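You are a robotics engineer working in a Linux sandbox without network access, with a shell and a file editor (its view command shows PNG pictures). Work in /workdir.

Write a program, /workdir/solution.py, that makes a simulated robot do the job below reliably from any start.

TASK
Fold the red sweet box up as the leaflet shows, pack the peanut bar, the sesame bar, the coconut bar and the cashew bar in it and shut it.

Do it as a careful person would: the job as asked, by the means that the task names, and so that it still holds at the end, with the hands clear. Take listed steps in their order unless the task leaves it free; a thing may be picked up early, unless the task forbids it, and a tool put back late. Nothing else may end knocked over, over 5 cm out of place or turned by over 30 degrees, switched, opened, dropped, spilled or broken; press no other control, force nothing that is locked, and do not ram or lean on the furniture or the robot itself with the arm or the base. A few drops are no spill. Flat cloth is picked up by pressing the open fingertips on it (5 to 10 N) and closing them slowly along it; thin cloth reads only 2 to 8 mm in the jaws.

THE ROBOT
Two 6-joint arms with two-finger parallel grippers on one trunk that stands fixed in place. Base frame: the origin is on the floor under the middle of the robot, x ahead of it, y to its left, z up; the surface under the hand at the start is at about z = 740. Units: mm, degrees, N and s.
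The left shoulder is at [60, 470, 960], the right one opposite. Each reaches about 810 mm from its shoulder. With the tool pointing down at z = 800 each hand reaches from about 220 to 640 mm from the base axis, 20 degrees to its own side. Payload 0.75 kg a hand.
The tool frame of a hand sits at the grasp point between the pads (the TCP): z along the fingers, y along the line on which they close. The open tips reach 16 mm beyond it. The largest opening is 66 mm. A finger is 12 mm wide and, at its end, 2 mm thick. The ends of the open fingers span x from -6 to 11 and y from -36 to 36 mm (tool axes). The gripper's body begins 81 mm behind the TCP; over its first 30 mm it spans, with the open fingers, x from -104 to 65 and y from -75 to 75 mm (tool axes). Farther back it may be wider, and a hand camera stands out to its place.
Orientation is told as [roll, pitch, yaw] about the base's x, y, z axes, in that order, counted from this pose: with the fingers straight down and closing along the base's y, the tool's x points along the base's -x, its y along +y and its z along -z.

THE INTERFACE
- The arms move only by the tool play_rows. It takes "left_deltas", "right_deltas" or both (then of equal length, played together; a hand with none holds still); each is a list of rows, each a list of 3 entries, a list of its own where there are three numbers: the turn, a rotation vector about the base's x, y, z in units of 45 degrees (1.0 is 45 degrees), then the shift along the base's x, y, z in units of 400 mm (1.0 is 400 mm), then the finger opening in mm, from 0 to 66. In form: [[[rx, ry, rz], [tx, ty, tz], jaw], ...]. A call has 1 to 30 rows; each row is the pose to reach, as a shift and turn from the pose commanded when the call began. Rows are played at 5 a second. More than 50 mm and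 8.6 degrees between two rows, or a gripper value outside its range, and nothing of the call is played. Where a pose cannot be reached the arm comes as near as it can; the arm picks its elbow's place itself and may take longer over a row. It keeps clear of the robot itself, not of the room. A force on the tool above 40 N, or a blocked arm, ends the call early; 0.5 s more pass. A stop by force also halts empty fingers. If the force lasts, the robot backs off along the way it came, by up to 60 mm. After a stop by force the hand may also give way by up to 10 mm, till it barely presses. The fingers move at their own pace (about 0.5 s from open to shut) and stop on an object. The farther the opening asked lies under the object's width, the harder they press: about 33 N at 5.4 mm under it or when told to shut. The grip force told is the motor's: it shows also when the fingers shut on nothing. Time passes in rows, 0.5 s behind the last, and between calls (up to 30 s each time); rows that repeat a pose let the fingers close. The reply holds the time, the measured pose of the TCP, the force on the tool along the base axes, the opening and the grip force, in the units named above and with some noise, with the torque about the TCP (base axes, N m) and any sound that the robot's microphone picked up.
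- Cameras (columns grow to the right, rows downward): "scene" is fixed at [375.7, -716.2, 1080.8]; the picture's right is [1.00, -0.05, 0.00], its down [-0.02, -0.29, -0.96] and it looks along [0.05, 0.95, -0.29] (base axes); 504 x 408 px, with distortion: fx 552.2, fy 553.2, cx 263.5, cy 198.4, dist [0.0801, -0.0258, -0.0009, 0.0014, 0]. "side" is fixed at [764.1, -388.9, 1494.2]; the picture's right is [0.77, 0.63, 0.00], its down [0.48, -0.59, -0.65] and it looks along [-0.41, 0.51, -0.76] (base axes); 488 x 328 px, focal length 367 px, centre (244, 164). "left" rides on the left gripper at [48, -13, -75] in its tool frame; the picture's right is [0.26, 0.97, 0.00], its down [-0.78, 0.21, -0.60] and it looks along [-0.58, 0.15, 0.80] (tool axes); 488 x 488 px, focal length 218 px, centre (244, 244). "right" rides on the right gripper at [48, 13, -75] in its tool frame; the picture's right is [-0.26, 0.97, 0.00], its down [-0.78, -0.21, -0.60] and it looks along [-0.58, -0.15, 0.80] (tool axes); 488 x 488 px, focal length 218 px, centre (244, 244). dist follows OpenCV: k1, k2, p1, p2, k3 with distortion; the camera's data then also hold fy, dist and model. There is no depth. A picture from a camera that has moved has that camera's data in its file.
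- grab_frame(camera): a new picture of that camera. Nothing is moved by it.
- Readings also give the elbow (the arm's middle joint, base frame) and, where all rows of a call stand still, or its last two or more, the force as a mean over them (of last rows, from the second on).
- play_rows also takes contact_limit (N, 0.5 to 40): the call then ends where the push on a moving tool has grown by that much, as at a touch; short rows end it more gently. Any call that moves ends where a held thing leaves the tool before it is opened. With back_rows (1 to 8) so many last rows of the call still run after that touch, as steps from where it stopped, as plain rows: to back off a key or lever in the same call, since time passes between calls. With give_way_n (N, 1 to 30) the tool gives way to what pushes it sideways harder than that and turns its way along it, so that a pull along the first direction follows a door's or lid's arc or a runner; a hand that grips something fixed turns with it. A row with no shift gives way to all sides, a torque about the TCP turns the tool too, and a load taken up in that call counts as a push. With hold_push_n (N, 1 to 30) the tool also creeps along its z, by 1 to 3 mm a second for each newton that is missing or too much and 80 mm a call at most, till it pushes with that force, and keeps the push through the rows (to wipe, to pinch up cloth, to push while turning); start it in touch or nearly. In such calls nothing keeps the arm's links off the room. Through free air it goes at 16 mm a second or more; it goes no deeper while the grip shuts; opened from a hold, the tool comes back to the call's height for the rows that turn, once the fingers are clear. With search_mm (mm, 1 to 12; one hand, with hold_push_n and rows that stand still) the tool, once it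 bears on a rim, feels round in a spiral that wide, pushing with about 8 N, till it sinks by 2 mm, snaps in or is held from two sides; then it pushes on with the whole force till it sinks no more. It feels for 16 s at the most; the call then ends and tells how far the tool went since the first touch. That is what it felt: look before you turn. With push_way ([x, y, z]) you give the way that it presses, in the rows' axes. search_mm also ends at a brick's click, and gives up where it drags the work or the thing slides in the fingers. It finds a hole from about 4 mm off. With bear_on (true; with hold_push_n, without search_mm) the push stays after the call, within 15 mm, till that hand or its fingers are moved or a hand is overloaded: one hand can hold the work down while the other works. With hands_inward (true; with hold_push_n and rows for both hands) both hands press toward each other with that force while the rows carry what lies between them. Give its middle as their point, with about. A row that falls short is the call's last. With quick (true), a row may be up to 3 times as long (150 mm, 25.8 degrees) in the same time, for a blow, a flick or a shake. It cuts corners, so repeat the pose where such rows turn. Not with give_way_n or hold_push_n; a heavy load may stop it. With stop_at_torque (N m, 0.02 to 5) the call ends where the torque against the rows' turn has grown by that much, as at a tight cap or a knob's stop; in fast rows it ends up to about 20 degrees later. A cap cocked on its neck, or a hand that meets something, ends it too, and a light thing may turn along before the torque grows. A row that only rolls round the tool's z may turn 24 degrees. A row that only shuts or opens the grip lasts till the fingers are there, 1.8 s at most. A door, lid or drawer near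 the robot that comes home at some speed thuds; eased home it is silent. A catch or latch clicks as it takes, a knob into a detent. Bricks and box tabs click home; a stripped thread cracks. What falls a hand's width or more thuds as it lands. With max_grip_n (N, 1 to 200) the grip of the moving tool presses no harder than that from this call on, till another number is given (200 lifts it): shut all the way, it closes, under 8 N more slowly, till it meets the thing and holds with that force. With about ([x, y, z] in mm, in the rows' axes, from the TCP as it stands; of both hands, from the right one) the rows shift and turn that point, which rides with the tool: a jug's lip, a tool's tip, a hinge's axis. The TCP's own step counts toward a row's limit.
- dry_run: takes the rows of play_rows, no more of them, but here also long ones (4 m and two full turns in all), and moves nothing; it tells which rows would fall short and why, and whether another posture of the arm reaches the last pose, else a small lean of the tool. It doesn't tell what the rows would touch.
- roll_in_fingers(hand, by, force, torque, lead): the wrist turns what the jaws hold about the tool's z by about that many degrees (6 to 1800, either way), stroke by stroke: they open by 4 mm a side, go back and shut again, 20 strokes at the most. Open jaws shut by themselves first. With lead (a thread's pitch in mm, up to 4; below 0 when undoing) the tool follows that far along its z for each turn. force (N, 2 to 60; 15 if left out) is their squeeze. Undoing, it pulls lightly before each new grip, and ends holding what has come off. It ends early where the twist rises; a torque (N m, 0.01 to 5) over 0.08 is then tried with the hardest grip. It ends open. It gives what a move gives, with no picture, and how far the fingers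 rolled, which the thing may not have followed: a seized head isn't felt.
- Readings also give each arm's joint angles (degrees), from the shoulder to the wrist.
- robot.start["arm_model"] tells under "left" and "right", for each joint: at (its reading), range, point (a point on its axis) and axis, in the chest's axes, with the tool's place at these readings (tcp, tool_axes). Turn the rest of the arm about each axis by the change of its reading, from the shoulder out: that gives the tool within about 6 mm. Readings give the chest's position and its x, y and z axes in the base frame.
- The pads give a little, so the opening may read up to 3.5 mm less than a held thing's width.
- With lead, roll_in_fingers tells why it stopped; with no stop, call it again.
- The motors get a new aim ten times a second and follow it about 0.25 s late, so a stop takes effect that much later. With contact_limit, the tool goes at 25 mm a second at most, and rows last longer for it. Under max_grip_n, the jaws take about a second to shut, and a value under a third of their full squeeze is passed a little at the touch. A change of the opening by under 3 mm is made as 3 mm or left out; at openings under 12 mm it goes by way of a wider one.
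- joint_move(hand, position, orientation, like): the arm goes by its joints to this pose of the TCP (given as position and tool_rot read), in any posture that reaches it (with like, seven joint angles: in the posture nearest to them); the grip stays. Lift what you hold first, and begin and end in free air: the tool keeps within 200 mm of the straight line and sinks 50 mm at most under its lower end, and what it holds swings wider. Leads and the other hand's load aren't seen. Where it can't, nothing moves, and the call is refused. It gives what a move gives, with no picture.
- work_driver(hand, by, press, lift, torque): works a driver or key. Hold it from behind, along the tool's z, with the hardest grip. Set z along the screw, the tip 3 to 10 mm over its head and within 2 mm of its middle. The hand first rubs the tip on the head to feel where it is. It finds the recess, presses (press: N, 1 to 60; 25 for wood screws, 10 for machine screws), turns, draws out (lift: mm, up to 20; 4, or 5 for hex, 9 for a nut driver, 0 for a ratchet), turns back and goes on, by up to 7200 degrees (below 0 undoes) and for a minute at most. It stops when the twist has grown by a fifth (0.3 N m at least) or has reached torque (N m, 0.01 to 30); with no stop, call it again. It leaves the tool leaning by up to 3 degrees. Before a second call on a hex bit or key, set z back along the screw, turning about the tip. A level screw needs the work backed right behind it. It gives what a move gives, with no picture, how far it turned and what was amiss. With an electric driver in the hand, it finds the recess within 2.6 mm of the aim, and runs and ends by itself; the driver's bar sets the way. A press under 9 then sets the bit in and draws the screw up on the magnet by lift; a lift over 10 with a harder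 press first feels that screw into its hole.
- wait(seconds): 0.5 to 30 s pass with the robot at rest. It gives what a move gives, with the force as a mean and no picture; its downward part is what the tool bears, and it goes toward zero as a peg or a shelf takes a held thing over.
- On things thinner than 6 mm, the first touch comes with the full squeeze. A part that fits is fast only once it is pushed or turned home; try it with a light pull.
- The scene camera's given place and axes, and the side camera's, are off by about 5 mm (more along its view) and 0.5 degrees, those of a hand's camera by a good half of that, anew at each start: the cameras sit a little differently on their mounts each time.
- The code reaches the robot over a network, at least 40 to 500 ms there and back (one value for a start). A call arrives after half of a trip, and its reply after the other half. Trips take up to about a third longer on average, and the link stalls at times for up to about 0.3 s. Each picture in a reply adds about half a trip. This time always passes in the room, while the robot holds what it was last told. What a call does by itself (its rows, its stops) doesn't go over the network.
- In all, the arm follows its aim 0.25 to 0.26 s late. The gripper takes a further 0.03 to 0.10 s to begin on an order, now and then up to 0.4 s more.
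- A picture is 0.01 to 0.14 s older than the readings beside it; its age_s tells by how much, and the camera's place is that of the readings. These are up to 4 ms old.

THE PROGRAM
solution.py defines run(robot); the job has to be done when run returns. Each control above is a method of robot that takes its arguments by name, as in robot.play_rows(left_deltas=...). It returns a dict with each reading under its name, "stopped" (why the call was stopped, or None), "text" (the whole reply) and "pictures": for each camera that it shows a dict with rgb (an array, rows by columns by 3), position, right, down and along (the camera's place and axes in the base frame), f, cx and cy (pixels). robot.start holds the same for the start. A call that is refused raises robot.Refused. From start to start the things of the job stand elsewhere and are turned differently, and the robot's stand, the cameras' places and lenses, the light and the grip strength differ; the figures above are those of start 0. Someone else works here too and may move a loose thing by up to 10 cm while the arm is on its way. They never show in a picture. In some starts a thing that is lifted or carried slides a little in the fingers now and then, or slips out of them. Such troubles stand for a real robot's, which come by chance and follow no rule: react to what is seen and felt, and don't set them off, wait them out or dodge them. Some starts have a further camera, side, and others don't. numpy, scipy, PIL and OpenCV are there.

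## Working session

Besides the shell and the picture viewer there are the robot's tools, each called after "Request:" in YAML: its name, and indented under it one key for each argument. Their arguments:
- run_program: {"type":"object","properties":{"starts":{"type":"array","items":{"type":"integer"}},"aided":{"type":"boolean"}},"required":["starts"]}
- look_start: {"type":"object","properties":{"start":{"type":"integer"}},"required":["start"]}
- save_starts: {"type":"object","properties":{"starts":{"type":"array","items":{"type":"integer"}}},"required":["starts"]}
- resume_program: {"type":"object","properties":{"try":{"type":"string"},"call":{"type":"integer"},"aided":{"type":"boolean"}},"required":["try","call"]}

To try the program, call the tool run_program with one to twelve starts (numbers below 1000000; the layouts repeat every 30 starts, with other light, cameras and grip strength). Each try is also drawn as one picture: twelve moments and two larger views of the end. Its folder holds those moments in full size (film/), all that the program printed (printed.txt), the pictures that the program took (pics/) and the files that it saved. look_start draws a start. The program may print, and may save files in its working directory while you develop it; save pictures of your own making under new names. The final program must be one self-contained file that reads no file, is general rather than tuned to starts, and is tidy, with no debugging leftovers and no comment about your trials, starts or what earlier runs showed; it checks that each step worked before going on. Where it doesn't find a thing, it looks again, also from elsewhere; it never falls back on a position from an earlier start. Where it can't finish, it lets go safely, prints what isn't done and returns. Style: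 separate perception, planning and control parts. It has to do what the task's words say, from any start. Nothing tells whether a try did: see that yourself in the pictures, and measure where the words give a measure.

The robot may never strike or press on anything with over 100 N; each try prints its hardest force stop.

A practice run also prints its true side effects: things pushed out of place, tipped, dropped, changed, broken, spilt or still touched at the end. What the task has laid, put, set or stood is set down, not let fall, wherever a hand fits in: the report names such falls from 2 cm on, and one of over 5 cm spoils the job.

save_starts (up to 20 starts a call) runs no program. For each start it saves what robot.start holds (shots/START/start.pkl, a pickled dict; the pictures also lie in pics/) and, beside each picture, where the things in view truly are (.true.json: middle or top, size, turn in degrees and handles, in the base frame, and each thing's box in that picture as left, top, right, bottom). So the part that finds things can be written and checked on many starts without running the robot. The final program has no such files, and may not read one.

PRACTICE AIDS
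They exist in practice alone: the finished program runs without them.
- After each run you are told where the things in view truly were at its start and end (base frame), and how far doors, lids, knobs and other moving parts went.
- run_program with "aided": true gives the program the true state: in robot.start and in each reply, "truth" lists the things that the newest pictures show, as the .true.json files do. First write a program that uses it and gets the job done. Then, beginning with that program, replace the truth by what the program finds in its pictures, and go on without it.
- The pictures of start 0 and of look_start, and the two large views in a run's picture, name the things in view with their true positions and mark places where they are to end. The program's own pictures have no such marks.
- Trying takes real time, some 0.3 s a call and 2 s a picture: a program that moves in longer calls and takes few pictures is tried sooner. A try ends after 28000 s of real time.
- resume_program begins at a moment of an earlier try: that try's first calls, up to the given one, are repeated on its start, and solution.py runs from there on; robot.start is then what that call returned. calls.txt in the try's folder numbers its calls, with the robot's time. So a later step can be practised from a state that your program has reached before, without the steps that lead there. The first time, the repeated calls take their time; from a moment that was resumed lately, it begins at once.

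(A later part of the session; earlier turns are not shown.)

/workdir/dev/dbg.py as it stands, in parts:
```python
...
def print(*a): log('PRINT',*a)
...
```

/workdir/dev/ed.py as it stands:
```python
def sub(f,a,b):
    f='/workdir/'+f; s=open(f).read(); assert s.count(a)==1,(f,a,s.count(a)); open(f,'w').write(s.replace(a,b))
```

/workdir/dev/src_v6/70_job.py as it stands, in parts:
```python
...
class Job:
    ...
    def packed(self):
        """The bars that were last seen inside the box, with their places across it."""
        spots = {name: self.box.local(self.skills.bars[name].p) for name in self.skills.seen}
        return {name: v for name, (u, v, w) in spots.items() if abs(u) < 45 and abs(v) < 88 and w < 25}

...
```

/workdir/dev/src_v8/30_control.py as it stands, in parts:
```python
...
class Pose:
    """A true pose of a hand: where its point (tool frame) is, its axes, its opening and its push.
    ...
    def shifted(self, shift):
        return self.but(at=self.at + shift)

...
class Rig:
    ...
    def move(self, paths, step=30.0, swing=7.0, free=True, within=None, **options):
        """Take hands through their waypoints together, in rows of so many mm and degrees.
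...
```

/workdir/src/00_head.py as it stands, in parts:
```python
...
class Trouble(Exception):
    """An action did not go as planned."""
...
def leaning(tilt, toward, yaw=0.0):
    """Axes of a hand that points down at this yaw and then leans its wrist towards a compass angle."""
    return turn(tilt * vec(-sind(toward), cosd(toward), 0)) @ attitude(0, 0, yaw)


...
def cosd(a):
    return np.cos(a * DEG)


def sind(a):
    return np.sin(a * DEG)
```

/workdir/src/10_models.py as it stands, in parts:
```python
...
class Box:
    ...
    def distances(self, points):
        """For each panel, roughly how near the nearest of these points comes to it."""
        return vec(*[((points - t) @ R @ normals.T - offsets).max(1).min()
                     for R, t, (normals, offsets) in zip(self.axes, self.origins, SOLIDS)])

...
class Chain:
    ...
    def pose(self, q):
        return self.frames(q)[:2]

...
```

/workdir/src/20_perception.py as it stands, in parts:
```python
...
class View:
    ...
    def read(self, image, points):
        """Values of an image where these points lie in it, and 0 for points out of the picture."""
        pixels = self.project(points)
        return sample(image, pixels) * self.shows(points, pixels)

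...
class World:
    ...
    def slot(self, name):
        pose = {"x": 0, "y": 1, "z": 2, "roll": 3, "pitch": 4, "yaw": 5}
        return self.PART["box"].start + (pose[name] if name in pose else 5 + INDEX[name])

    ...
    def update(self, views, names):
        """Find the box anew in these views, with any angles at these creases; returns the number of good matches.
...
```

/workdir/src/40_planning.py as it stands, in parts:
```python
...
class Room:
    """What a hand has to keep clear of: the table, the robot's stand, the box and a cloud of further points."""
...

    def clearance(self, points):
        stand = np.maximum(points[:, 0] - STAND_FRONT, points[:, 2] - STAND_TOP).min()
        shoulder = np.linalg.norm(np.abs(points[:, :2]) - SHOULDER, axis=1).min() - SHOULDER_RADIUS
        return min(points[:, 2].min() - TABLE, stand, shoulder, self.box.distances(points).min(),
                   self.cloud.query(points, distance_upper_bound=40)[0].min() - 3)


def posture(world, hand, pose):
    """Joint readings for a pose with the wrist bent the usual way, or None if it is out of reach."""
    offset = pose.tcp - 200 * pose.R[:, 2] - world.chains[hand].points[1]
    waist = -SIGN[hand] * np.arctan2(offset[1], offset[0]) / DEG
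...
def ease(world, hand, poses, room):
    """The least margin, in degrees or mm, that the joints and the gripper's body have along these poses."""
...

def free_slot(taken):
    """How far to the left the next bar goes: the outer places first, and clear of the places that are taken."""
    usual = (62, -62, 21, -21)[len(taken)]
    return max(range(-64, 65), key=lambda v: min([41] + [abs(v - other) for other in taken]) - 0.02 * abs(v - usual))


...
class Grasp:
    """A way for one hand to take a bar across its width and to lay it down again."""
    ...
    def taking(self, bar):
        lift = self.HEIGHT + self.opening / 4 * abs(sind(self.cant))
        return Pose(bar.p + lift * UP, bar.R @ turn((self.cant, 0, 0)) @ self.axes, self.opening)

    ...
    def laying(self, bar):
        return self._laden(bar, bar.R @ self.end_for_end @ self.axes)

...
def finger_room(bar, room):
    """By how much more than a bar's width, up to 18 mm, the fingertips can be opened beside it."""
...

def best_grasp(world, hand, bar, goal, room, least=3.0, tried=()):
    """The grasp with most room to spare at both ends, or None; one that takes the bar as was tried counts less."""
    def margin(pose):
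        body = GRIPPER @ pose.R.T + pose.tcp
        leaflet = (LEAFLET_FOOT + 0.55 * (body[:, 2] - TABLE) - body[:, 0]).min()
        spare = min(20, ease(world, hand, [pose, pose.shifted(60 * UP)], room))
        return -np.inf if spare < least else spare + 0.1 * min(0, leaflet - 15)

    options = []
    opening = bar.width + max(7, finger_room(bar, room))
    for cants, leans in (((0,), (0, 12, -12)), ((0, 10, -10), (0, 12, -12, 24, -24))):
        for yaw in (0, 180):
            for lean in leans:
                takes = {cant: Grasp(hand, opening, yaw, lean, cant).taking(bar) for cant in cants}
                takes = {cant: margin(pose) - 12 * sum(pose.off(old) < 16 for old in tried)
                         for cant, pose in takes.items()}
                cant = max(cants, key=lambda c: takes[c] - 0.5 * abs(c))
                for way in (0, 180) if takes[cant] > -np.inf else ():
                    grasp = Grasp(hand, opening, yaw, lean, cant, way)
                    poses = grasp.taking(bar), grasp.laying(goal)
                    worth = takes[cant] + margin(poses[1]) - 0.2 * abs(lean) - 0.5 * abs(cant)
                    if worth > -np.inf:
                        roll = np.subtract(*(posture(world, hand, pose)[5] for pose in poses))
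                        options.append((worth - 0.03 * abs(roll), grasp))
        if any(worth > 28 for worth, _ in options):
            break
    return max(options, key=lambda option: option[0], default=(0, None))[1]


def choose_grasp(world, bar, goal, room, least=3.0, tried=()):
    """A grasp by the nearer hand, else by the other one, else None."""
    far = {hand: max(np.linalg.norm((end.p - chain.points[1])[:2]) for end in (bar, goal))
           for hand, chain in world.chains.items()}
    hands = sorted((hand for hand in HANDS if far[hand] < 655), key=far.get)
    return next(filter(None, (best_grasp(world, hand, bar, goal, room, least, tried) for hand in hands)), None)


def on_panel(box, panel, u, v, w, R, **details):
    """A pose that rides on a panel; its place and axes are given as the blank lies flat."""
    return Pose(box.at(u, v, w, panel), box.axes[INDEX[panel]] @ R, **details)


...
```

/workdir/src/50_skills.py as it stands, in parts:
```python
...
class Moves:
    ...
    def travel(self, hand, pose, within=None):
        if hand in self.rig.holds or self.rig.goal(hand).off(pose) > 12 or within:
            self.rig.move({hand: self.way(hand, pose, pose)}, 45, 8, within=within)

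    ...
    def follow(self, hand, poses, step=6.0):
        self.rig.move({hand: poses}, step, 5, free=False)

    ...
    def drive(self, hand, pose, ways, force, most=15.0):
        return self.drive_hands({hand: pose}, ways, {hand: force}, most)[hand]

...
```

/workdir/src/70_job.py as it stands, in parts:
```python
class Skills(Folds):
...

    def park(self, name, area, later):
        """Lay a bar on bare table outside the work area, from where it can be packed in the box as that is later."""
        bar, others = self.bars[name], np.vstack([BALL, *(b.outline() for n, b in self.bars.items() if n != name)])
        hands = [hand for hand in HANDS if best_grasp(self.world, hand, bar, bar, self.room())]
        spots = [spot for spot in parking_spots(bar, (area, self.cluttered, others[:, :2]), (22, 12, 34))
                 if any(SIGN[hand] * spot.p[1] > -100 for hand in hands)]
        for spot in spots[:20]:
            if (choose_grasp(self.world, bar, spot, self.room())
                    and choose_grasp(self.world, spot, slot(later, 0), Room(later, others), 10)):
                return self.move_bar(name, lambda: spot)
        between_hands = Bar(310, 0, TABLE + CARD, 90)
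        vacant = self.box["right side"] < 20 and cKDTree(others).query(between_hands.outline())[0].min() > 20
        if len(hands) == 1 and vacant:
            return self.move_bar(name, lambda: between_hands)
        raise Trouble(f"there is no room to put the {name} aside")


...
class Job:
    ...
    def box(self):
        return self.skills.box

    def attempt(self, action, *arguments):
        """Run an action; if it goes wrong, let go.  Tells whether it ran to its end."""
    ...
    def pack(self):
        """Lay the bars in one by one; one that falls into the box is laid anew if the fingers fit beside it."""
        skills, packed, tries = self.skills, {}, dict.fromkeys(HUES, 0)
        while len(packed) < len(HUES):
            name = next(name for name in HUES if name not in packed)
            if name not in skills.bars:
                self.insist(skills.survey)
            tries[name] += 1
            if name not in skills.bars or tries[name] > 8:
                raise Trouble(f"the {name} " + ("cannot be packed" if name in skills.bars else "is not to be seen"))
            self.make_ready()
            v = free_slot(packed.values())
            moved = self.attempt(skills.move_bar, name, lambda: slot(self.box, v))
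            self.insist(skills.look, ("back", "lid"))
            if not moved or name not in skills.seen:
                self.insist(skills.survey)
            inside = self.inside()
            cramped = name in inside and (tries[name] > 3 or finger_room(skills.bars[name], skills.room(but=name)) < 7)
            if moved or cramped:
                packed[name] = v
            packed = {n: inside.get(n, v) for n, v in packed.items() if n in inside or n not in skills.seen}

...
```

```bash
cd /workdir; cat > dev/tucks.py <<'E'
import glob,re,sys
for d in sorted(sum([glob.glob(f'/workdir/runs/{p}_start*') for p in sys.argv[1:]],[])):
    t=open(d+'/out.txt').read()
    for part in t.split('>> shut_lid')[1:]:
        s=part[1]; looks=0; last={}
        for l in part.split('\n'):
            if ' look' in l: looks+=1; s+=' |'
            m=re.search(r'drive(\d) +l\[ *(-?\d+) +(-?\d+) +(-?\d+)\] e\[ *(-?\d+) +(-?\d+) +(-?\d+)\].*r\[ *(-?\d+) +(-?\d+) +(-?\d+)\] e\[ *(-?\d+) +(-?\d+) +(-?\d+)\]',l)
            if m:
                last.update({k:int(v) for k,v in re.findall(r' (back|lid|flap):(-?\d+)',l)})
                s+=f" {last.get('back',0)+last.get('lid',0)-90}/{last.get('flap',0)}"+(f"(e{m.group(7)})" if abs(int(m.group(7)))>2 else '')
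            if 'PRINT Trouble' in l: s+=' TROUBLE'
            if looks>=3: break
        print(d[-11:],s)
E
python3 dev/tucks.py 056 058 063
```

```text
056_start32 0 | 59/89 64/99 73/98 75/99 79/105 | 87/88 89/87 91/85 |
056_start33 0 | 58/86 64/93 74/87 75/103 78/102 | 85/90 89/87 90/86 |
056_start35 0 | 58/86 64/95 74/92 78/92 82/100 | 84/90 93/83(e-5) 93/83 |
056_start36 0 | 60/82 64/91 69/98 75/101 79/101 | 85/89 88/88 91/86 |
056_start37 0 | 58/88 63/94 74/90 74/99 78/100 | 84/89 89/88 91/85 |
056_start40 0 | 58/84 62/94 72/94 75/89 77/98 | 87/89 89/87 91/85 |
056_start43 0 | 59/80 63/92 70/92 82/90 82/90 | 85/89 89/87 91/86 |
056_start44 0 | 59/84 62/94 67/96 80/91 81/91 | 85/89 89/87 91/86 |
056_start49 0 | 58/86 63/91 72/92 75/91 78/92 | 85/89 89/87 91/86 |
056_start54 0 | 58/89 62/95 68/101 74/101 78/100 | 85/89 89/87 91/86 |
056_start58 0 | 60/84 64/99 71/96 77/100 81/99 | 85/89 89/87 91/86 |
058_start37 0 | 59/87 63/95 74/90 74/102 77/104 | 85/91 89/88 90/87 |
058_start41 0 | 60/79 63/89 73/81 74/79(e9) TROUBLE | |
058_start41 0 | 58/79 63/98 69/102 75/92 77/91 | 84/89 89/87 91/86 |
058_start60 0 | 58/91 64/92 75/88 75/106 78/108 | 86/91 89/89 90/88 |
058_start61 0 | 57/90 64/95 70/97 80/91 81/95 | 85/89 89/87 91/86 |
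058_start64 0 | 58/87 62/100 68/111(e-3) 76/94 80/94 | 85/89 89/87 91/86 |
058_start68 0 | 59/82 64/87 74/87 74/97 78/97 | 84/89 89/87 91/86 |
058_start69 0 | 58/94 62/102 68/111 74/111 78/110 | 84/91 90/88 91/87 |
058_start72 0 | 58/82 63/92 72/84 74/100 79/93 | 85/89 89/87 90/86 |
058_start75 0 | 60/80(e-3) 66/90 69/100(e-3) 75/104 80/94 | 87/88 88/88 90/86 |
058_start77 0 | 59/84 64/92 74/76 74/76(e10) TROUBLE | |
058_start77 0 | 62/101 68/100 75/102 78/102 | 85/89 89/87 90/86 |
063_start46 0 | 59/82 64/93 70/95 79/91(e-3) 80/91 | 84/90 88/88 91/86 |
063_start48 0 | 57/86 64/93 74/79 74/74(e8) 75/72(e14) | |
063_start48 1 | 58/77 63/103 69/109 74/109 79/109 | 85/89 89/87 91/85 |
063_start50 0 | 60/79 64/86 70/88 75/92 80/91(e-3) | 86/89 89/87 90/86 |
063_start51 0 | 58/94 60/103 72/100 77/96 80/91 | 85/89 90/86 90/86 |
063_start53 0 | 57/92 60/106 69/105 75/101 80/98 | 87/89 88/88 90/86 |
063_start55 0 | 59/86 61/98 70/98 78/102 80/102 | 84/90 89/87 90/86 |
063_start56 0 | 58/85 64/95 70/95 80/91 82/91 | 85/89 89/87 91/86 |
063_start57 0 | 60/81 64/95 70/96 73/99 76/96 | 85/89 89/87 91/85 |
063_start59 0 | 60/85 64/90 73/92(e-3) 74/101 78/102 | 85/89 89/87 91/86 |
063_start62 0 | 59/81 63/93 74/84 73/99 77/100 | 84/89 89/87 91/86 |
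063_start70 0 | 59/83 63/93 75/90 75/102 78/100 | 87/88 89/87 90/86 |
063_start74 0 | 60/81 63/98 68/100 75/98(e-3) 79/91 | 84/89 89/87 91/86 |
```

```bash
cd /workdir && cat dev/fake.py; cat dev/ed.py; cat > dev/t11.py <<'E'
exec(open('/workdir/dev/util.py').read())
def unplain(o):
    if isinstance(o,tuple) and len(o)==3 and isinstance(o[0],str) and o[0]=='@':
        C=globals()[o[1]]; x=Bar(0,0,0,o[2]['yaw']) if C is Bar else Box(o[2]['state']) if C is Box else C.__new__(C); x.__dict__.update(unplain(o[2])); return x
    if isinstance(o,dict): return {k:unplain(v) for k,v in o.items()}
    if isinstance(o,list): return [unplain(v) for v in o]
    return o
import re
def state(run,act='move_bar'):
    d=f'/workdir/runs/{run}'; n=re.search(r'^(\d+) >> '+act,open(d+'/out.txt').read(),re.M).group(1)
    return unplain(pickle.load(open(f'{d}/{n}.ck','rb')))
if __name__=='__main__':
  for run in ('058_start41','063_start48','063_start50'):
    c=state(run); W=c['rig']['world']; room=Room(W.box,BALL); bar=Bar(228,-425,TABLE,170); print(run,c['skills']['bars']['peanut bar'].p)
    for yaw in (0,180):
        for lean in (0,12,-12,24,-24,36,-36):
            g=[Grasp('right',52,yaw,lean,0,way) for way in (0,180)]
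            m=[ease(W,'right',[p,p.shifted(60*UP)],room) for p in (g[0].taking(bar),g[0].laying(slot(W.box,62)),g[1].laying(slot(W.box,62)))]
            if m[0]>-8: print('  ',yaw,lean,np.round(m))
E
python3 dev/t11.py
```

```text
"""python3 dev/fake.py starts [render] [v] [stop=k]: the whole program on a kinematic stand-in"""
exec(open('/workdir/dev/util.py').read())
import builtins
exec(compile(open('/workdir/dev/dbg.py').read(),'dbg','exec')); exec(open('/workdir/dev/render.py').read())
def log(*a): builtins.print(*[f'{x:.1f}' if isinstance(x,float) else x for x in a],flush=True)
CK=None; D.save=False; D.verbose=False; RENDER='render' in sys.argv
for a in sys.argv:
    if a.startswith('stop='): D.stop_at=int(a[5:])
Arm.give=lambda *a:2*np.eye(3); Arm.WEIGHT=0; Arm.FRICTION=np.zeros(6); Arm.STIFFNESS=np.ones(6)*1e9; Arm.learn=lambda *a:None
def mirror_box(b):
    s=b.state.copy(); s[[1,3,5]]*=-1
    return Box(s).folded({swap(n):b[n] for n in list(PANELS)[1:]})
def mirror_bar(b): return Bar(*FLIP*b.p,-b.yaw)
class Fake:
    class Refused(Exception): pass
    def __init__(s,n):
        d,s.ch,_,T=start_views(n%30 if n>=1000 else n); s.d=d; s.rows=0; s.t=0; s.pics=0; rng=np.random.default_rng(n); b=T['red sweet box']
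        s.W=World(s.ch)
        if RENDER: s.W.x[:42]=rng.normal(size=42)*np.sqrt(np.diag(s.W.cov))[:42]*float(os.environ.get("ERR",1))
        s.box=FLAT.moved(b['centre'][0]-3,b['centre'][1],wrap(b['yaw']+90)); s.bars={k:Bar(*T[k]['centre'][:2],TABLE,T[k]['yaw']) for k in HUES}
        s.end=None
        if n>=1000:
            while True:
                yaw=rng.uniform(-45,45) if n<2000 else rng.uniform(45,315); s.box=FLAT.moved(0,0,yaw); c=s.box.at(51,0); x,y=rng.uniform(345,440),rng.uniform(-90,140)
                s.box=FLAT.moved(x-c[0],y-c[1],yaw); r=s.box.rim()
                if r[:,0].min()>150 and r[:,0].max()<625: break
            s.end=375-y+rng.uniform(-45,45); s.bars={}
            for k,side in zip(HUES,(1,1,-1,-1)):
                while True:
                    b=Bar(rng.uniform(228,600),y+side*rng.uniform(190,335),TABLE,rng.uniform(-180,180)); o=b.outline()
                    if o[:,1].min()>-s.end+3 and o[:,1].max()<747-s.end and s.box.distances(o).min()>-1 and cKDTree(r).query(o)[0].min()>2 and all(cKDTree(x.outline()).query(o)[0].min()>25 for x in s.bars.values()): break
                s.bars[k]=b
            log('LAYOUT',np.int32(s.box.p[:2]),round(wrap(yaw)),[tuple(np.int32([*b.p[:2],b.yaw]).tolist()) for b in s.bars.values()],round(s.end))
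        s.y0=s.box.p[1]; s.q={h:c.at.copy() for h,c in s.ch.items()}; s.cmd={h:c.pose(c.at) for h,c in s.ch.items()}; s.gap={h:66. for h in HANDS}; s.held={}
        s.start={**d,**s.reply()}
        s.start['pictures']={c:s.picture(c) for c in ('scene',*HANDS)} if RENDER else d['pictures']
    def reply(s):
        r=dict(stopped=None,text='time_s',time_s=s.t,pictures={})
        for h in HANDS:
            p,R=s.ch[h].pose(s.q[h]); r.update({h+'_position':list(p),h+'_tool_rot':list(Rotation.from_matrix(R@DOWNWARD.T).as_euler('xyz',degrees=True)),h+'_force':[0,0,0],h+'_torque':[0,0,0],h+'_joint angles':list(np.insert(s.q[h],2,0)),h+'_finger_gap':s.gap[h],h+'_gripper_force':0})
        r['truth']=[dict(name=n,now=s.box[n]) for n in list(PANELS)[1:]]+[dict(name='red sweet box',centre=s.box.p,yaw=s.box.yaw-90)]+[dict(name=n,centre=b.p,yaw=b.yaw) for n,b in s.bars.items()]
        return r
    def picture(s,c):
        s.pics+=1; told=hand_pic(c,*s.ch[c].pose(s.q[c])) if c in HANDS else s.d['pictures'][c]
        if not RENDER: return dict(told,rgb=np.zeros((16,16,3),np.uint8))
        v=View(c,told); v.q=s.q.get(c); s.W.place(v)
        parts=[p for h in HANDS for p in s.W.parts(h,s.q[h],s.gap[h])[:2 if h==c else None]]
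        return dict(told,rgb=render(dict(told,position=v.eye,right=v.R[:,0],down=v.R[:,1],along=v.R[:,2]),s.box,s.bars,parts)['rgb'])
    def grab_frame(s,camera): s.t+=.4; return dict(s.reply(),pictures={camera:s.picture(camera)})
    def wait(s,seconds): s.t+=seconds; return s.reply()
    def play_rows(s,max_grip_n=None,**a):
        n={len(v) for v in a.values()}; assert len(n)==1 and 0<max(n)<=30,n; s.rows+=max(n); s.t+=max(n)/5+.9; json.dumps(a); s.sum=getattr(s,'sum',0)+sum(abs(vec(*r,*t,j)).sum() for v in a.values() for r,t,j in v)
        for h in HANDS:
            p0,R0=pp,Rp=s.cmd[h]
            for r,t,j in a.get(h+'_deltas',[]):
                p,R=p0+400*vec(*t),turn(45*vec(*r))@R0; s.q[h],miss=s.ch[h].solve(p,R,s.q[h]); assert 0<=j<=66,j; assert miss<4,miss
                assert np.linalg.norm(p-pp)<49.5 and np.linalg.norm(turn_of(R@Rp.T))<8.55
                pp,Rp=s.cmd[h]=p,R; P,A=s.W.tool(h,s.q[h])
                if h not in s.held and j<BAR[1]<s.gap[h]:
                    for k,b in s.bars.items():
                        if np.linalg.norm(P+A@TIP-b.p-7*UP)<14: s.held[h]=k,(b.p-P)@A,A.T@b.R
                if h in s.held:
                    k,o,M=s.held[h]; M=A@M; b=s.bars[k]=Bar(*P+A@o,np.arctan2(M[1,0],M[0,0])/DEG); s.high=max(getattr(s,'high',0),b.p[2]-TABLE)
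                    if j>BAR[1]+3: del s.held[h]; log('   laid',k,b.p,round(b.yaw),'in box',s.box.local(b.p),'HIGH',round(s.high)); s.high=0; b.p[2]=TABLE+CARD*(abs(s.box.local(b.p)[:2])<(60,100)).all()
                s.gap[h]=33 if h in s.held else j
        return s.reply()
def mine(): return mirror_box(F.box) if D.mirrored else F.box
def set_mine(b): F.box=mirror_box(b) if D.mirrored else b
def my_bars(): return {n:mirror_bar(b) if D.mirrored else Bar(*b.p,b.yaw) for n,b in F.bars.items()}
@around(Moves,'suppose')
def _(go,S,angles): go(); set_mine(mine().folded({n:a+(np.random.normal()*1.5 if RENDER and a<80 else 0) for n,a in angles.items()}))
@around(World,'assume')
def _(go,W,box,names=(),shift=5):
    go()
    if traceback.extract_stack(limit=4)[-3].name in('drag','carry'): set_mine(mine().moved(*box.state[[0,1,5]]))
@around(Rig,'_play')
def _(go,rig,rows,free,options): check_rows(rig,rows,free); return go()
def calibrated(S):
    out=[]
    for h in HANDS:
        H=OTHER[h] if D.mirrored else h; f=FLIP if D.mirrored else 1
        for P in (Pose(S.box.at(0,0,0),leaning(40,SIGN[h]*90)),Pose(S.box.at(0,SIGN[h]*100,20),leaning(0,0,90))):
            q=posture(S.world,h,P)
            if q is not None: p,R=F.W.tool(H,q); out.append(np.round(mine().local(f*(p+R@TIP))-S.box.local(P.at),1))
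    log('  tip errors',*out)
D.calibrated=calibrated
if not RENDER:
    def oracle(W,*a,**k): W.x[W.PART['box']]=mine().state; D.matches=99; return 99
    World.update=World.absorb=oracle
    def displaced(*a): return None
    def search_place(b,v): return b
    World.align=lambda *a:None
    def find_blank(views): return [mine() if D.job else F.box]
    def find_bar(box,views,name,near=None,least=0): b=my_bars()[name]; return b.facing((near or b).yaw)
    def bare_table(views,P,middle):
        END={0:275,1:275,3:275,4:325,5:325,6:227,7:275,8:275,9:227,10:380,11:275,12:325,13:325,14:375,15:325,16:275,17:430,18:275,19:227,20:380,21:275,22:430,23:325,24:227,25:325,26:325,27:325,28:227,29:325,2:380}
        NEAR={17:258,5:231,6:225,7:220,11:222,12:225,13:225}; y=P[...,1]*(-1 if D.mirrored else 1)
        b=mine(); e=F.end or END[n%30]; ok=(y>-e)&(y<750-e)&(P[...,0]>NEAR.get(n%30,208))&(P[...,0]<600)
        return ok&(cKDTree(np.vstack([b.rim(),patch(-140,240,-85,85)@b.R.T+b.p]+[x.outline() for x in my_bars().values()])).query(P)[0]>9)
    if 'v' not in sys.argv: compare=lambda *a:None
for n in map(int,sys.argv[1].split(',')):
    log('######## start',n); D.k=0; D.job=None; D.mirrored=False; D.t0=time.process_time(); F=Fake(n); run(F); log('rows',F.rows,'pictures',F.pics,'sum',f'{F.sum:.3f}')
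def sub(f,a,b):
    f='/workdir/'+f; s=open(f).read(); assert s.count(a)==1,(f,a,s.count(a)); open(f,'w').write(s.replace(a,b))
058_start41 [ 223.29 -424.26  740.  ]
   0 -24 [  3. -inf   2.]
   0 -36 [  1. -inf   2.]
   180 0 [2. 8. 9.]
   180 -12 [ 13. -inf   4.]
   180 -24 [ 24. -inf  -1.]
   180 -36 [ 36. -inf  -1.]
063_start48 [ 448.33 -308.47  740.  ]
   0 -24 [  6. -inf   0.]
   0 -36 [  4. -inf   1.]
   180 0 [2. 7. 8.]
   180 -12 [ 13. -inf   3.]
   180 -24 [ 24. -inf  -1.]
   180 -36 [ 36. -inf  -1.]
063_start50 [255.44 210.96 740.  ]
   0 -24 [  5. -inf  -0.]
   0 -36 [  3. -inf   0.]
   180 0 [2. 7. 9.]
   180 -12 [ 13. -inf   2.]
   180 -24 [ 24. -inf  -1.]
   180 -36 [ 36. -inf  -1.]
```

```bash
cd /workdir && cp -r src dev/src_v9 && python3 - <<'E'
import sys; sys.path.insert(0,'dev')
from ed import sub
P='src/40_planning.py'
sub(P,'''    def clearance(self, points):
        stand = np.maximum(points[:, 0] - STAND_FRONT, points[:, 2] - STAND_TOP).min()
        shoulder = np.linalg.norm(np.abs(points[:, :2]) - SHOULDER, axis=1).min() - SHOULDER_RADIUS
        return min(points[:, 2].min() - TABLE, stand, shoulder, self.box.distances(points).min(),
                   self.cloud.query(points, distance_upper_bound=40)[0].min() - 3)
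''','''    def clearance(self, points):
        return min(points[:, 2].min() - TABLE, off_the_robot(points), self.box.distances(points).min(),
                   self.cloud.query(points, distance_upper_bound=40)[0].min() - 3)


def off_the_robot(points):
    """How far these points keep from the robot's stand and shoulders."""
    return min(np.maximum(points[:, 0] - STAND_FRONT, points[:, 2] - STAND_TOP).min(),
               np.linalg.norm(np.abs(points[:, :2]) - SHOULDER, axis=1).min() - SHOULDER_RADIUS)
''')
sub(P,'''def free_slot(taken):
    """How far to the left the next bar goes: the outer places first, and clear of the places that are taken."""
    usual = (62, -62, 21, -21)[len(taken)]
    return max(range(-64, 65), key=lambda v: min([41] + [abs(v - other) for other in taken]) - 0.02 * abs(v - usual))
''','''def free_slot(taken, over_the_lid):
    """How far to the left the next bar goes, clear of the places that are taken.

    A hand that has to reach over the lid gets the places nearer to the robot.
    """
    def gap(v, enough):
        return min([enough] + [abs(v - other) for other in taken])

    usual = max((62, 21, -21, -62)[::-1 if over_the_lid else 1], key=lambda v: gap(v, 25))
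    return max(range(-64, 65), key=lambda v: gap(v, 41) - 0.02 * abs(v - usual))
''')
sub(P,'''def best_grasp(world, hand, bar, goal, room, least=3.0, tried=()):
    """The grasp with most room to spare at both ends, or None; one that takes the bar as was tried counts less."""
    def margin(pose):
        body = GRIPPER @ pose.R.T + pose.tcp
        leaflet = (LEAFLET_FOOT + 0.55 * (body[:, 2] - TABLE) - body[:, 0]).min()
        spare = min(20, ease(world, hand, [pose, pose.shifted(60 * UP)], room))
        return -np.inf if spare < least else spare + 0.1 * min(0, leaflet - 15)

''','''def comfort(world, hand, pose, room, least):
    """The margin, up to 20, with which a hand comes down to a pose at a bar; minus infinity if it is under least.

    The robot keeps clear of itself by its readings, so the hand is checked where it is read as well as where it is.
    """
    spare = min(20, ease(world, hand, [pose, pose.shifted(60 * UP)], room))
    if spare >= least:
        p, R = world.chains[hand].pose(posture(world, hand, pose))
        outline = pose.outline()
        spare = min(spare, off_the_robot(outline), off_the_robot((outline - pose.tcp) @ pose.R @ R.T + p))
    body = GRIPPER @ pose.R.T + pose.tcp
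    leaflet = (LEAFLET_FOOT + 0.55 * (body[:, 2] - TABLE) - body[:, 0]).min()
    return -np.inf if spare < least else spare + 0.1 * min(0, leaflet - 15)


def best_grasp(world, hand, bar, goal, room, least=3.0, tried=()):
    """The grasp with most room to spare at both ends, or None; one that takes the bar as was tried counts less."""
    def margin(pose):
        return comfort(world, hand, pose, room, least)

''')
sub(P,'''def on_panel(box, panel,''','''def choose_slide(world, bar, room):
    """A hand, its pose with the fingertips on a bar, and a short shift to where the bar is easy to take; or None."""
    outline = bar.outline()
    top, upper = vec(*bar.p[:2], outline[:, 2].max()), outline[outline[:, 2] > bar.p[2] + 8]
    top[0] = max(top[0], STAND_FRONT + 18)
    needed = min(4, room.clearance(upper) - 1)
    for length in (20, 40, 60, 80, 110):
        for toward in (0, 30, -30, 60, -60, 90, -90, 120, -120, 150, -150, 180):
            shift = length * vec(cosd(toward), sind(toward), 0)
            moved = Bar(*bar.p + shift, bar.yaw, roll=bar.roll)
            if finger_room(moved, room) < 12 or any(room.clearance(upper + k / 4 * shift) < needed for k in range(5)):
                continue
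            if max(comfort(world, hand, Grasp(hand, 52, yaw).taking(moved), room, 12)
                   for hand in HANDS for yaw in (0, 180)) < 0:
                continue
            touches = [Pose(top, leaning(tilt, toward, yaw)) for tilt in (30, 12, 45) for yaw in (0, 90, -90, 180)]
            options = [(min(comfort(world, hand, touch.shifted(way), room, 3) for way in (0, shift)), hand, touch)
                       for touch in touches if room.clearance(touch.outline()) > 2 for hand in HANDS]
            spare, hand, touch = max(options, key=lambda option: option[0], default=(-np.inf, None, None))
            if spare > -np.inf:
                return hand, touch, shift
    return None


def on_panel(box, panel,''')
J='src/70_job.py'
sub(J,'''    def park(self, name, area, later):''','''    def slide(self, name):
        """Draw a bar that cannot be gripped where it lies to a better place, with the fingertips lightly on its top."""
        rig, bar, room = self.rig, self.bars[name], self.room(but=name)
        clutter = np.c_[self.cluttered, np.full(len(self.cluttered), TABLE + 10)]
        plan = choose_slide(self.world, bar, Room(self.box, np.vstack([room.cloud.data, clutter])))
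        if not plan:
            raise Trouble(f"no hand can get at the {name}")
        hand, touch, shift = plan
        self.travel(hand, touch.shifted(35 * UP), within=4)
        rig.move({hand: touch.shifted(4 * UP)}, 15, within=1.5)
        pressing = touch.but(push=-4 * UP)
        self.follow(hand, [touch, pressing, pressing.shifted(shift)], step=5)
        self.bars[name] = Bar(*bar.p + shift, bar.yaw, bar.pitch, bar.roll, bar.fallen)
        rig.move({hand: touch.shifted(shift + 50 * UP)}, 12)

    def park(self, name, area, later):''')
sub(J,'''        spots = [spot for spot in parking_spots''','''        if not hands:
            return self.slide(name)
        spots = [spot for spot in parking_spots''')
sub(J,'''        """Lay the bars in one by one; one that falls into the box is laid anew if the fingers fit beside it."""''',
'''        """Lay the bars in one by one; one that falls into the box is laid anew if the fingers get at it."""''')
sub(J,'''            v = free_slot(packed.values())
            moved = self.attempt(skills.move_bar, name, lambda: slot(self.box, v))
''','''            bar, room = skills.bars[name], skills.room(but=name)
            v = free_slot(packed.values(), over_the_lid=bar.p[1] < self.box.p[1])
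            moved = False
            if tries[name] % 4 and finger_room(bar, room) >= 7 and choose_grasp(skills.world, bar, slot(self.box, v), room):
                moved = self.attempt(skills.move_bar, name, lambda: slot(self.box, v))
            else:
                self.attempt(skills.slide, name)
''')
sub(J,'''            cramped = name in inside and (tries[name] > 3 or finger_room(skills.bars[name], skills.room(but=name)) < 7)
            if moved or cramped:
''','''            if moved or (name in inside and tries[name] > 3):
''')
E
sed -n 1,120p src/60_folds.py
```

```text
class Folds(Moves):
    """The actions on the box.  Card springs back, so each crease is bent too far and held for a while.

    From the front wall on, the box lies with its front to the left hand and its lid to the right hand.
    """

    def drag(self, place):
        """Slide the flat blank towards a place under two fingertips, turning it by 50 degrees at most."""
        path = [self.box] + [step for step in slide_path(self.box, place) if abs(step.yaw - self.box.yaw) <= 50]
        paths = {}
        for hand in HANDS:
            u, v = outermost_spot(path, SIGN[hand])
            self.press(hand, u, v, tilt=20, force=6)
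            spots = [step.at(u, v, CARD + 1) for step in path]
            paths[hand] = [self.rig.goal(hand).but(at=b, push=2.5 * unit(b - a + 1e-6) - 6 * UP)
                           for a, b in zip(spots, spots[1:])]
        self.rig.move(paths, 12, free=False)
        self.world.assume(path[-1])
        self.let_go()

    def carry(self, place):
        """Take the box by its right side, unless that is close to the robot's stand, and slide it to a place."""
        hand = "right" if self.box.at(0, -101.5)[0] > STAND_FRONT + 37 else "left"
        s, path = SIGN[hand], [self.box, *slide_path(self.box, place)]
        side, R = hand + " side", leaning(90, s * 90)
        grip = self.handy(hand, lambda k: on_panel(path[int(k)], side, 0, s * 124, CARD / 2, R), 0, len(path) - 1)
        self.pinch(hand, grip(0))
        self.follow(hand, [grip(k).shifted(2 * UP) for k in range(1, len(path))], step=15)
        self.world.assume(path[-1])
        self.leave(hand, jaw=30)

    def break_edge(self, hand, more):
        """Push on the edge of a side with a pad and roll the side a little way off the table."""
        s, force = SIGN[hand], 17 + 2 * more
        self.press(OTHER[hand], 0, -s * 55, tilt=30, force=24)
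        box = self.box

        def grip(reach, angle, tilt, push=0, lift=0):
            inward, up = vec(0, -s * cosd(angle), -sind(angle)), vec(0, -s * sind(angle), cosd(angle))
            return Pose(box.at(0, s * 101.5, 0.8) - box.R @ inward * reach, box.R @ leaning(tilt, s * 90), 66,
                        pad(s, 66), box.R @ (inward * push + up * lift))

        self.approach(hand, grip(52, 0, 8).shifted(8 * UP))
        self.rig.move({hand: grip(47, 0, 5)}, 3, within=0.6)
        stages = (0, 2, -1), (8, -4, 2), (16, -7, 3), (24, -11, 3), (30, -13, 3)
        self.follow(hand, [grip(46, 0, 4, 0, -3), grip(41, 0, 4, 6, -3)]
                    + [grip(41, angle, tilt, force, lift) for angle, tilt, lift in stages], step=3)
        self.dwell()
        self.rig.move({hand: [grip(43, 26, -9), grip(62, 22, 5)]}, 6)
        self.suppose({hand + " side": 14})
        self.let_go()

    def raise_side(self, hand, more):
        """Put one fingertip under the side's raised edge and push the side over."""
        s, side, to = SIGN[hand], hand + " side", 142 + 5 * more
        self.press(OTHER[hand], 0, -s * 10, tilt=30)
        box = self.box
        outward = s * box.R[:, 1]
        poses = [scooping(box, side, (0, s * 142.7), outward, a, depth=np.interp(a, (14, 45, 80), (6, 7, 11)),
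                          force=7.5 * np.sqrt(a / to)) for a in [box[side], *angles(box[side], to)]]
        under = poses[0].but(push=(0, 0, 0))
        under = under.shifted(-min(5, under.at[2] - TABLE - 3) * UP)
        self.approach(hand, under.shifted(12 * outward), back=20, within=0.7)
        self.follow(hand, [under] + poses, step=4)
        self.dwell()
        self.follow(hand, [pose.but(push=(0, 0, 0)) for pose in poses[::-1] if pose.at[2] > TABLE + 12][:11], step=12)
        self.suppose({side: 87, hand + " front ear": -15, hand + " back ear": -15})
        self.leave(hand)
        self.leave(OTHER[hand])

    def swing(self, hand, panel, grip, to, opening=26.0, step=6.0):
        """Pinch a panel, bend it to this angle and bring it back to where it will stay; grip(angle) gives the pose."""
        start, stays = self.box[panel], 0.63 * (to - 10)
        self.pinch(hand, grip(start), opening)
        self.follow(hand, [grip(a) for a in angles(start, to)], step)
        self.dwell()
        self.follow(hand, [grip(a) for a in angles(to, stays)], step)
        self.suppose({panel: stays})
        self.leave(hand, jaw=opening - 2)

    def fold_ears(self, hand, more):
        s = SIGN[hand]
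        for end, ear in ((-1, hand + " front ear"), (1, hand + " back ear")):
            if self.box[ear] < 62:
                self.press(OTHER[hand], -end * 25, -s * 24, yaw=-s * 90)
                box, R = self.box, leaning(90, s * 90) @ turn((0, 0, 90 - 90 * end))
                self.swing(hand, ear, lambda a: on_panel(box.folded({ear: a}), ear, end * 91, s * 123, CARD / 2, R,
                                                         push=1.5 * sind(a) * UP), 136 + 4 * more)
        self.leave(OTHER[hand])

    def tip_base(self, more):
        """Hold the front wall down and tip the base up by its right side, so that the front's edge leaves the table."""
        self.press("left", -88, 0)
        box, by = self.box, 33 + 4 * more
        pivot, axis = box.pivots[INDEX["front"]], -box.hinges[INDEX["front"]]
        grip = on_panel(box, "right side", 25, -122, CARD / 2, leaning(90, -90))
        grip = grip.turned(grip.at, -axis * by / 2)
        self.pinch("right", grip)
        poses = [grip.turned(pivot, axis * a).but(push=UP * 2 * a / by) for a in np.linspace(0, by, 6)]
        self.follow("right", poses)
        self.dwell()
        self.leave("left", back=60)
        self.follow("right", poses[::-1])
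        self.suppose({"front": 16})
        self.leave("right", jaw=30)

    def crease_inner_wall(self, more):
        """Scoop the inner wall up, pinch it and bend it in while its crease is pressed on the table."""
        self.press("right", 88, 0, tilt=38, force=20)
        box = self.box
        along, curl = box.R[:, 0], max(0, box["curl"])
        rise = max(0, 46 - box["front"] - curl) / 30

        def pinching(state, push=(0, 0, 0)):
            return on_panel(state, "inner", -124, 0, CARD / 2, leaning(90, 180, 90), push=push)

        def grip(front, curl, push=(0, 0, 0)):
            return pinching(box.folded({"front": front, "top": 0, "inner": curl}), push)

        def lifted(share):
```

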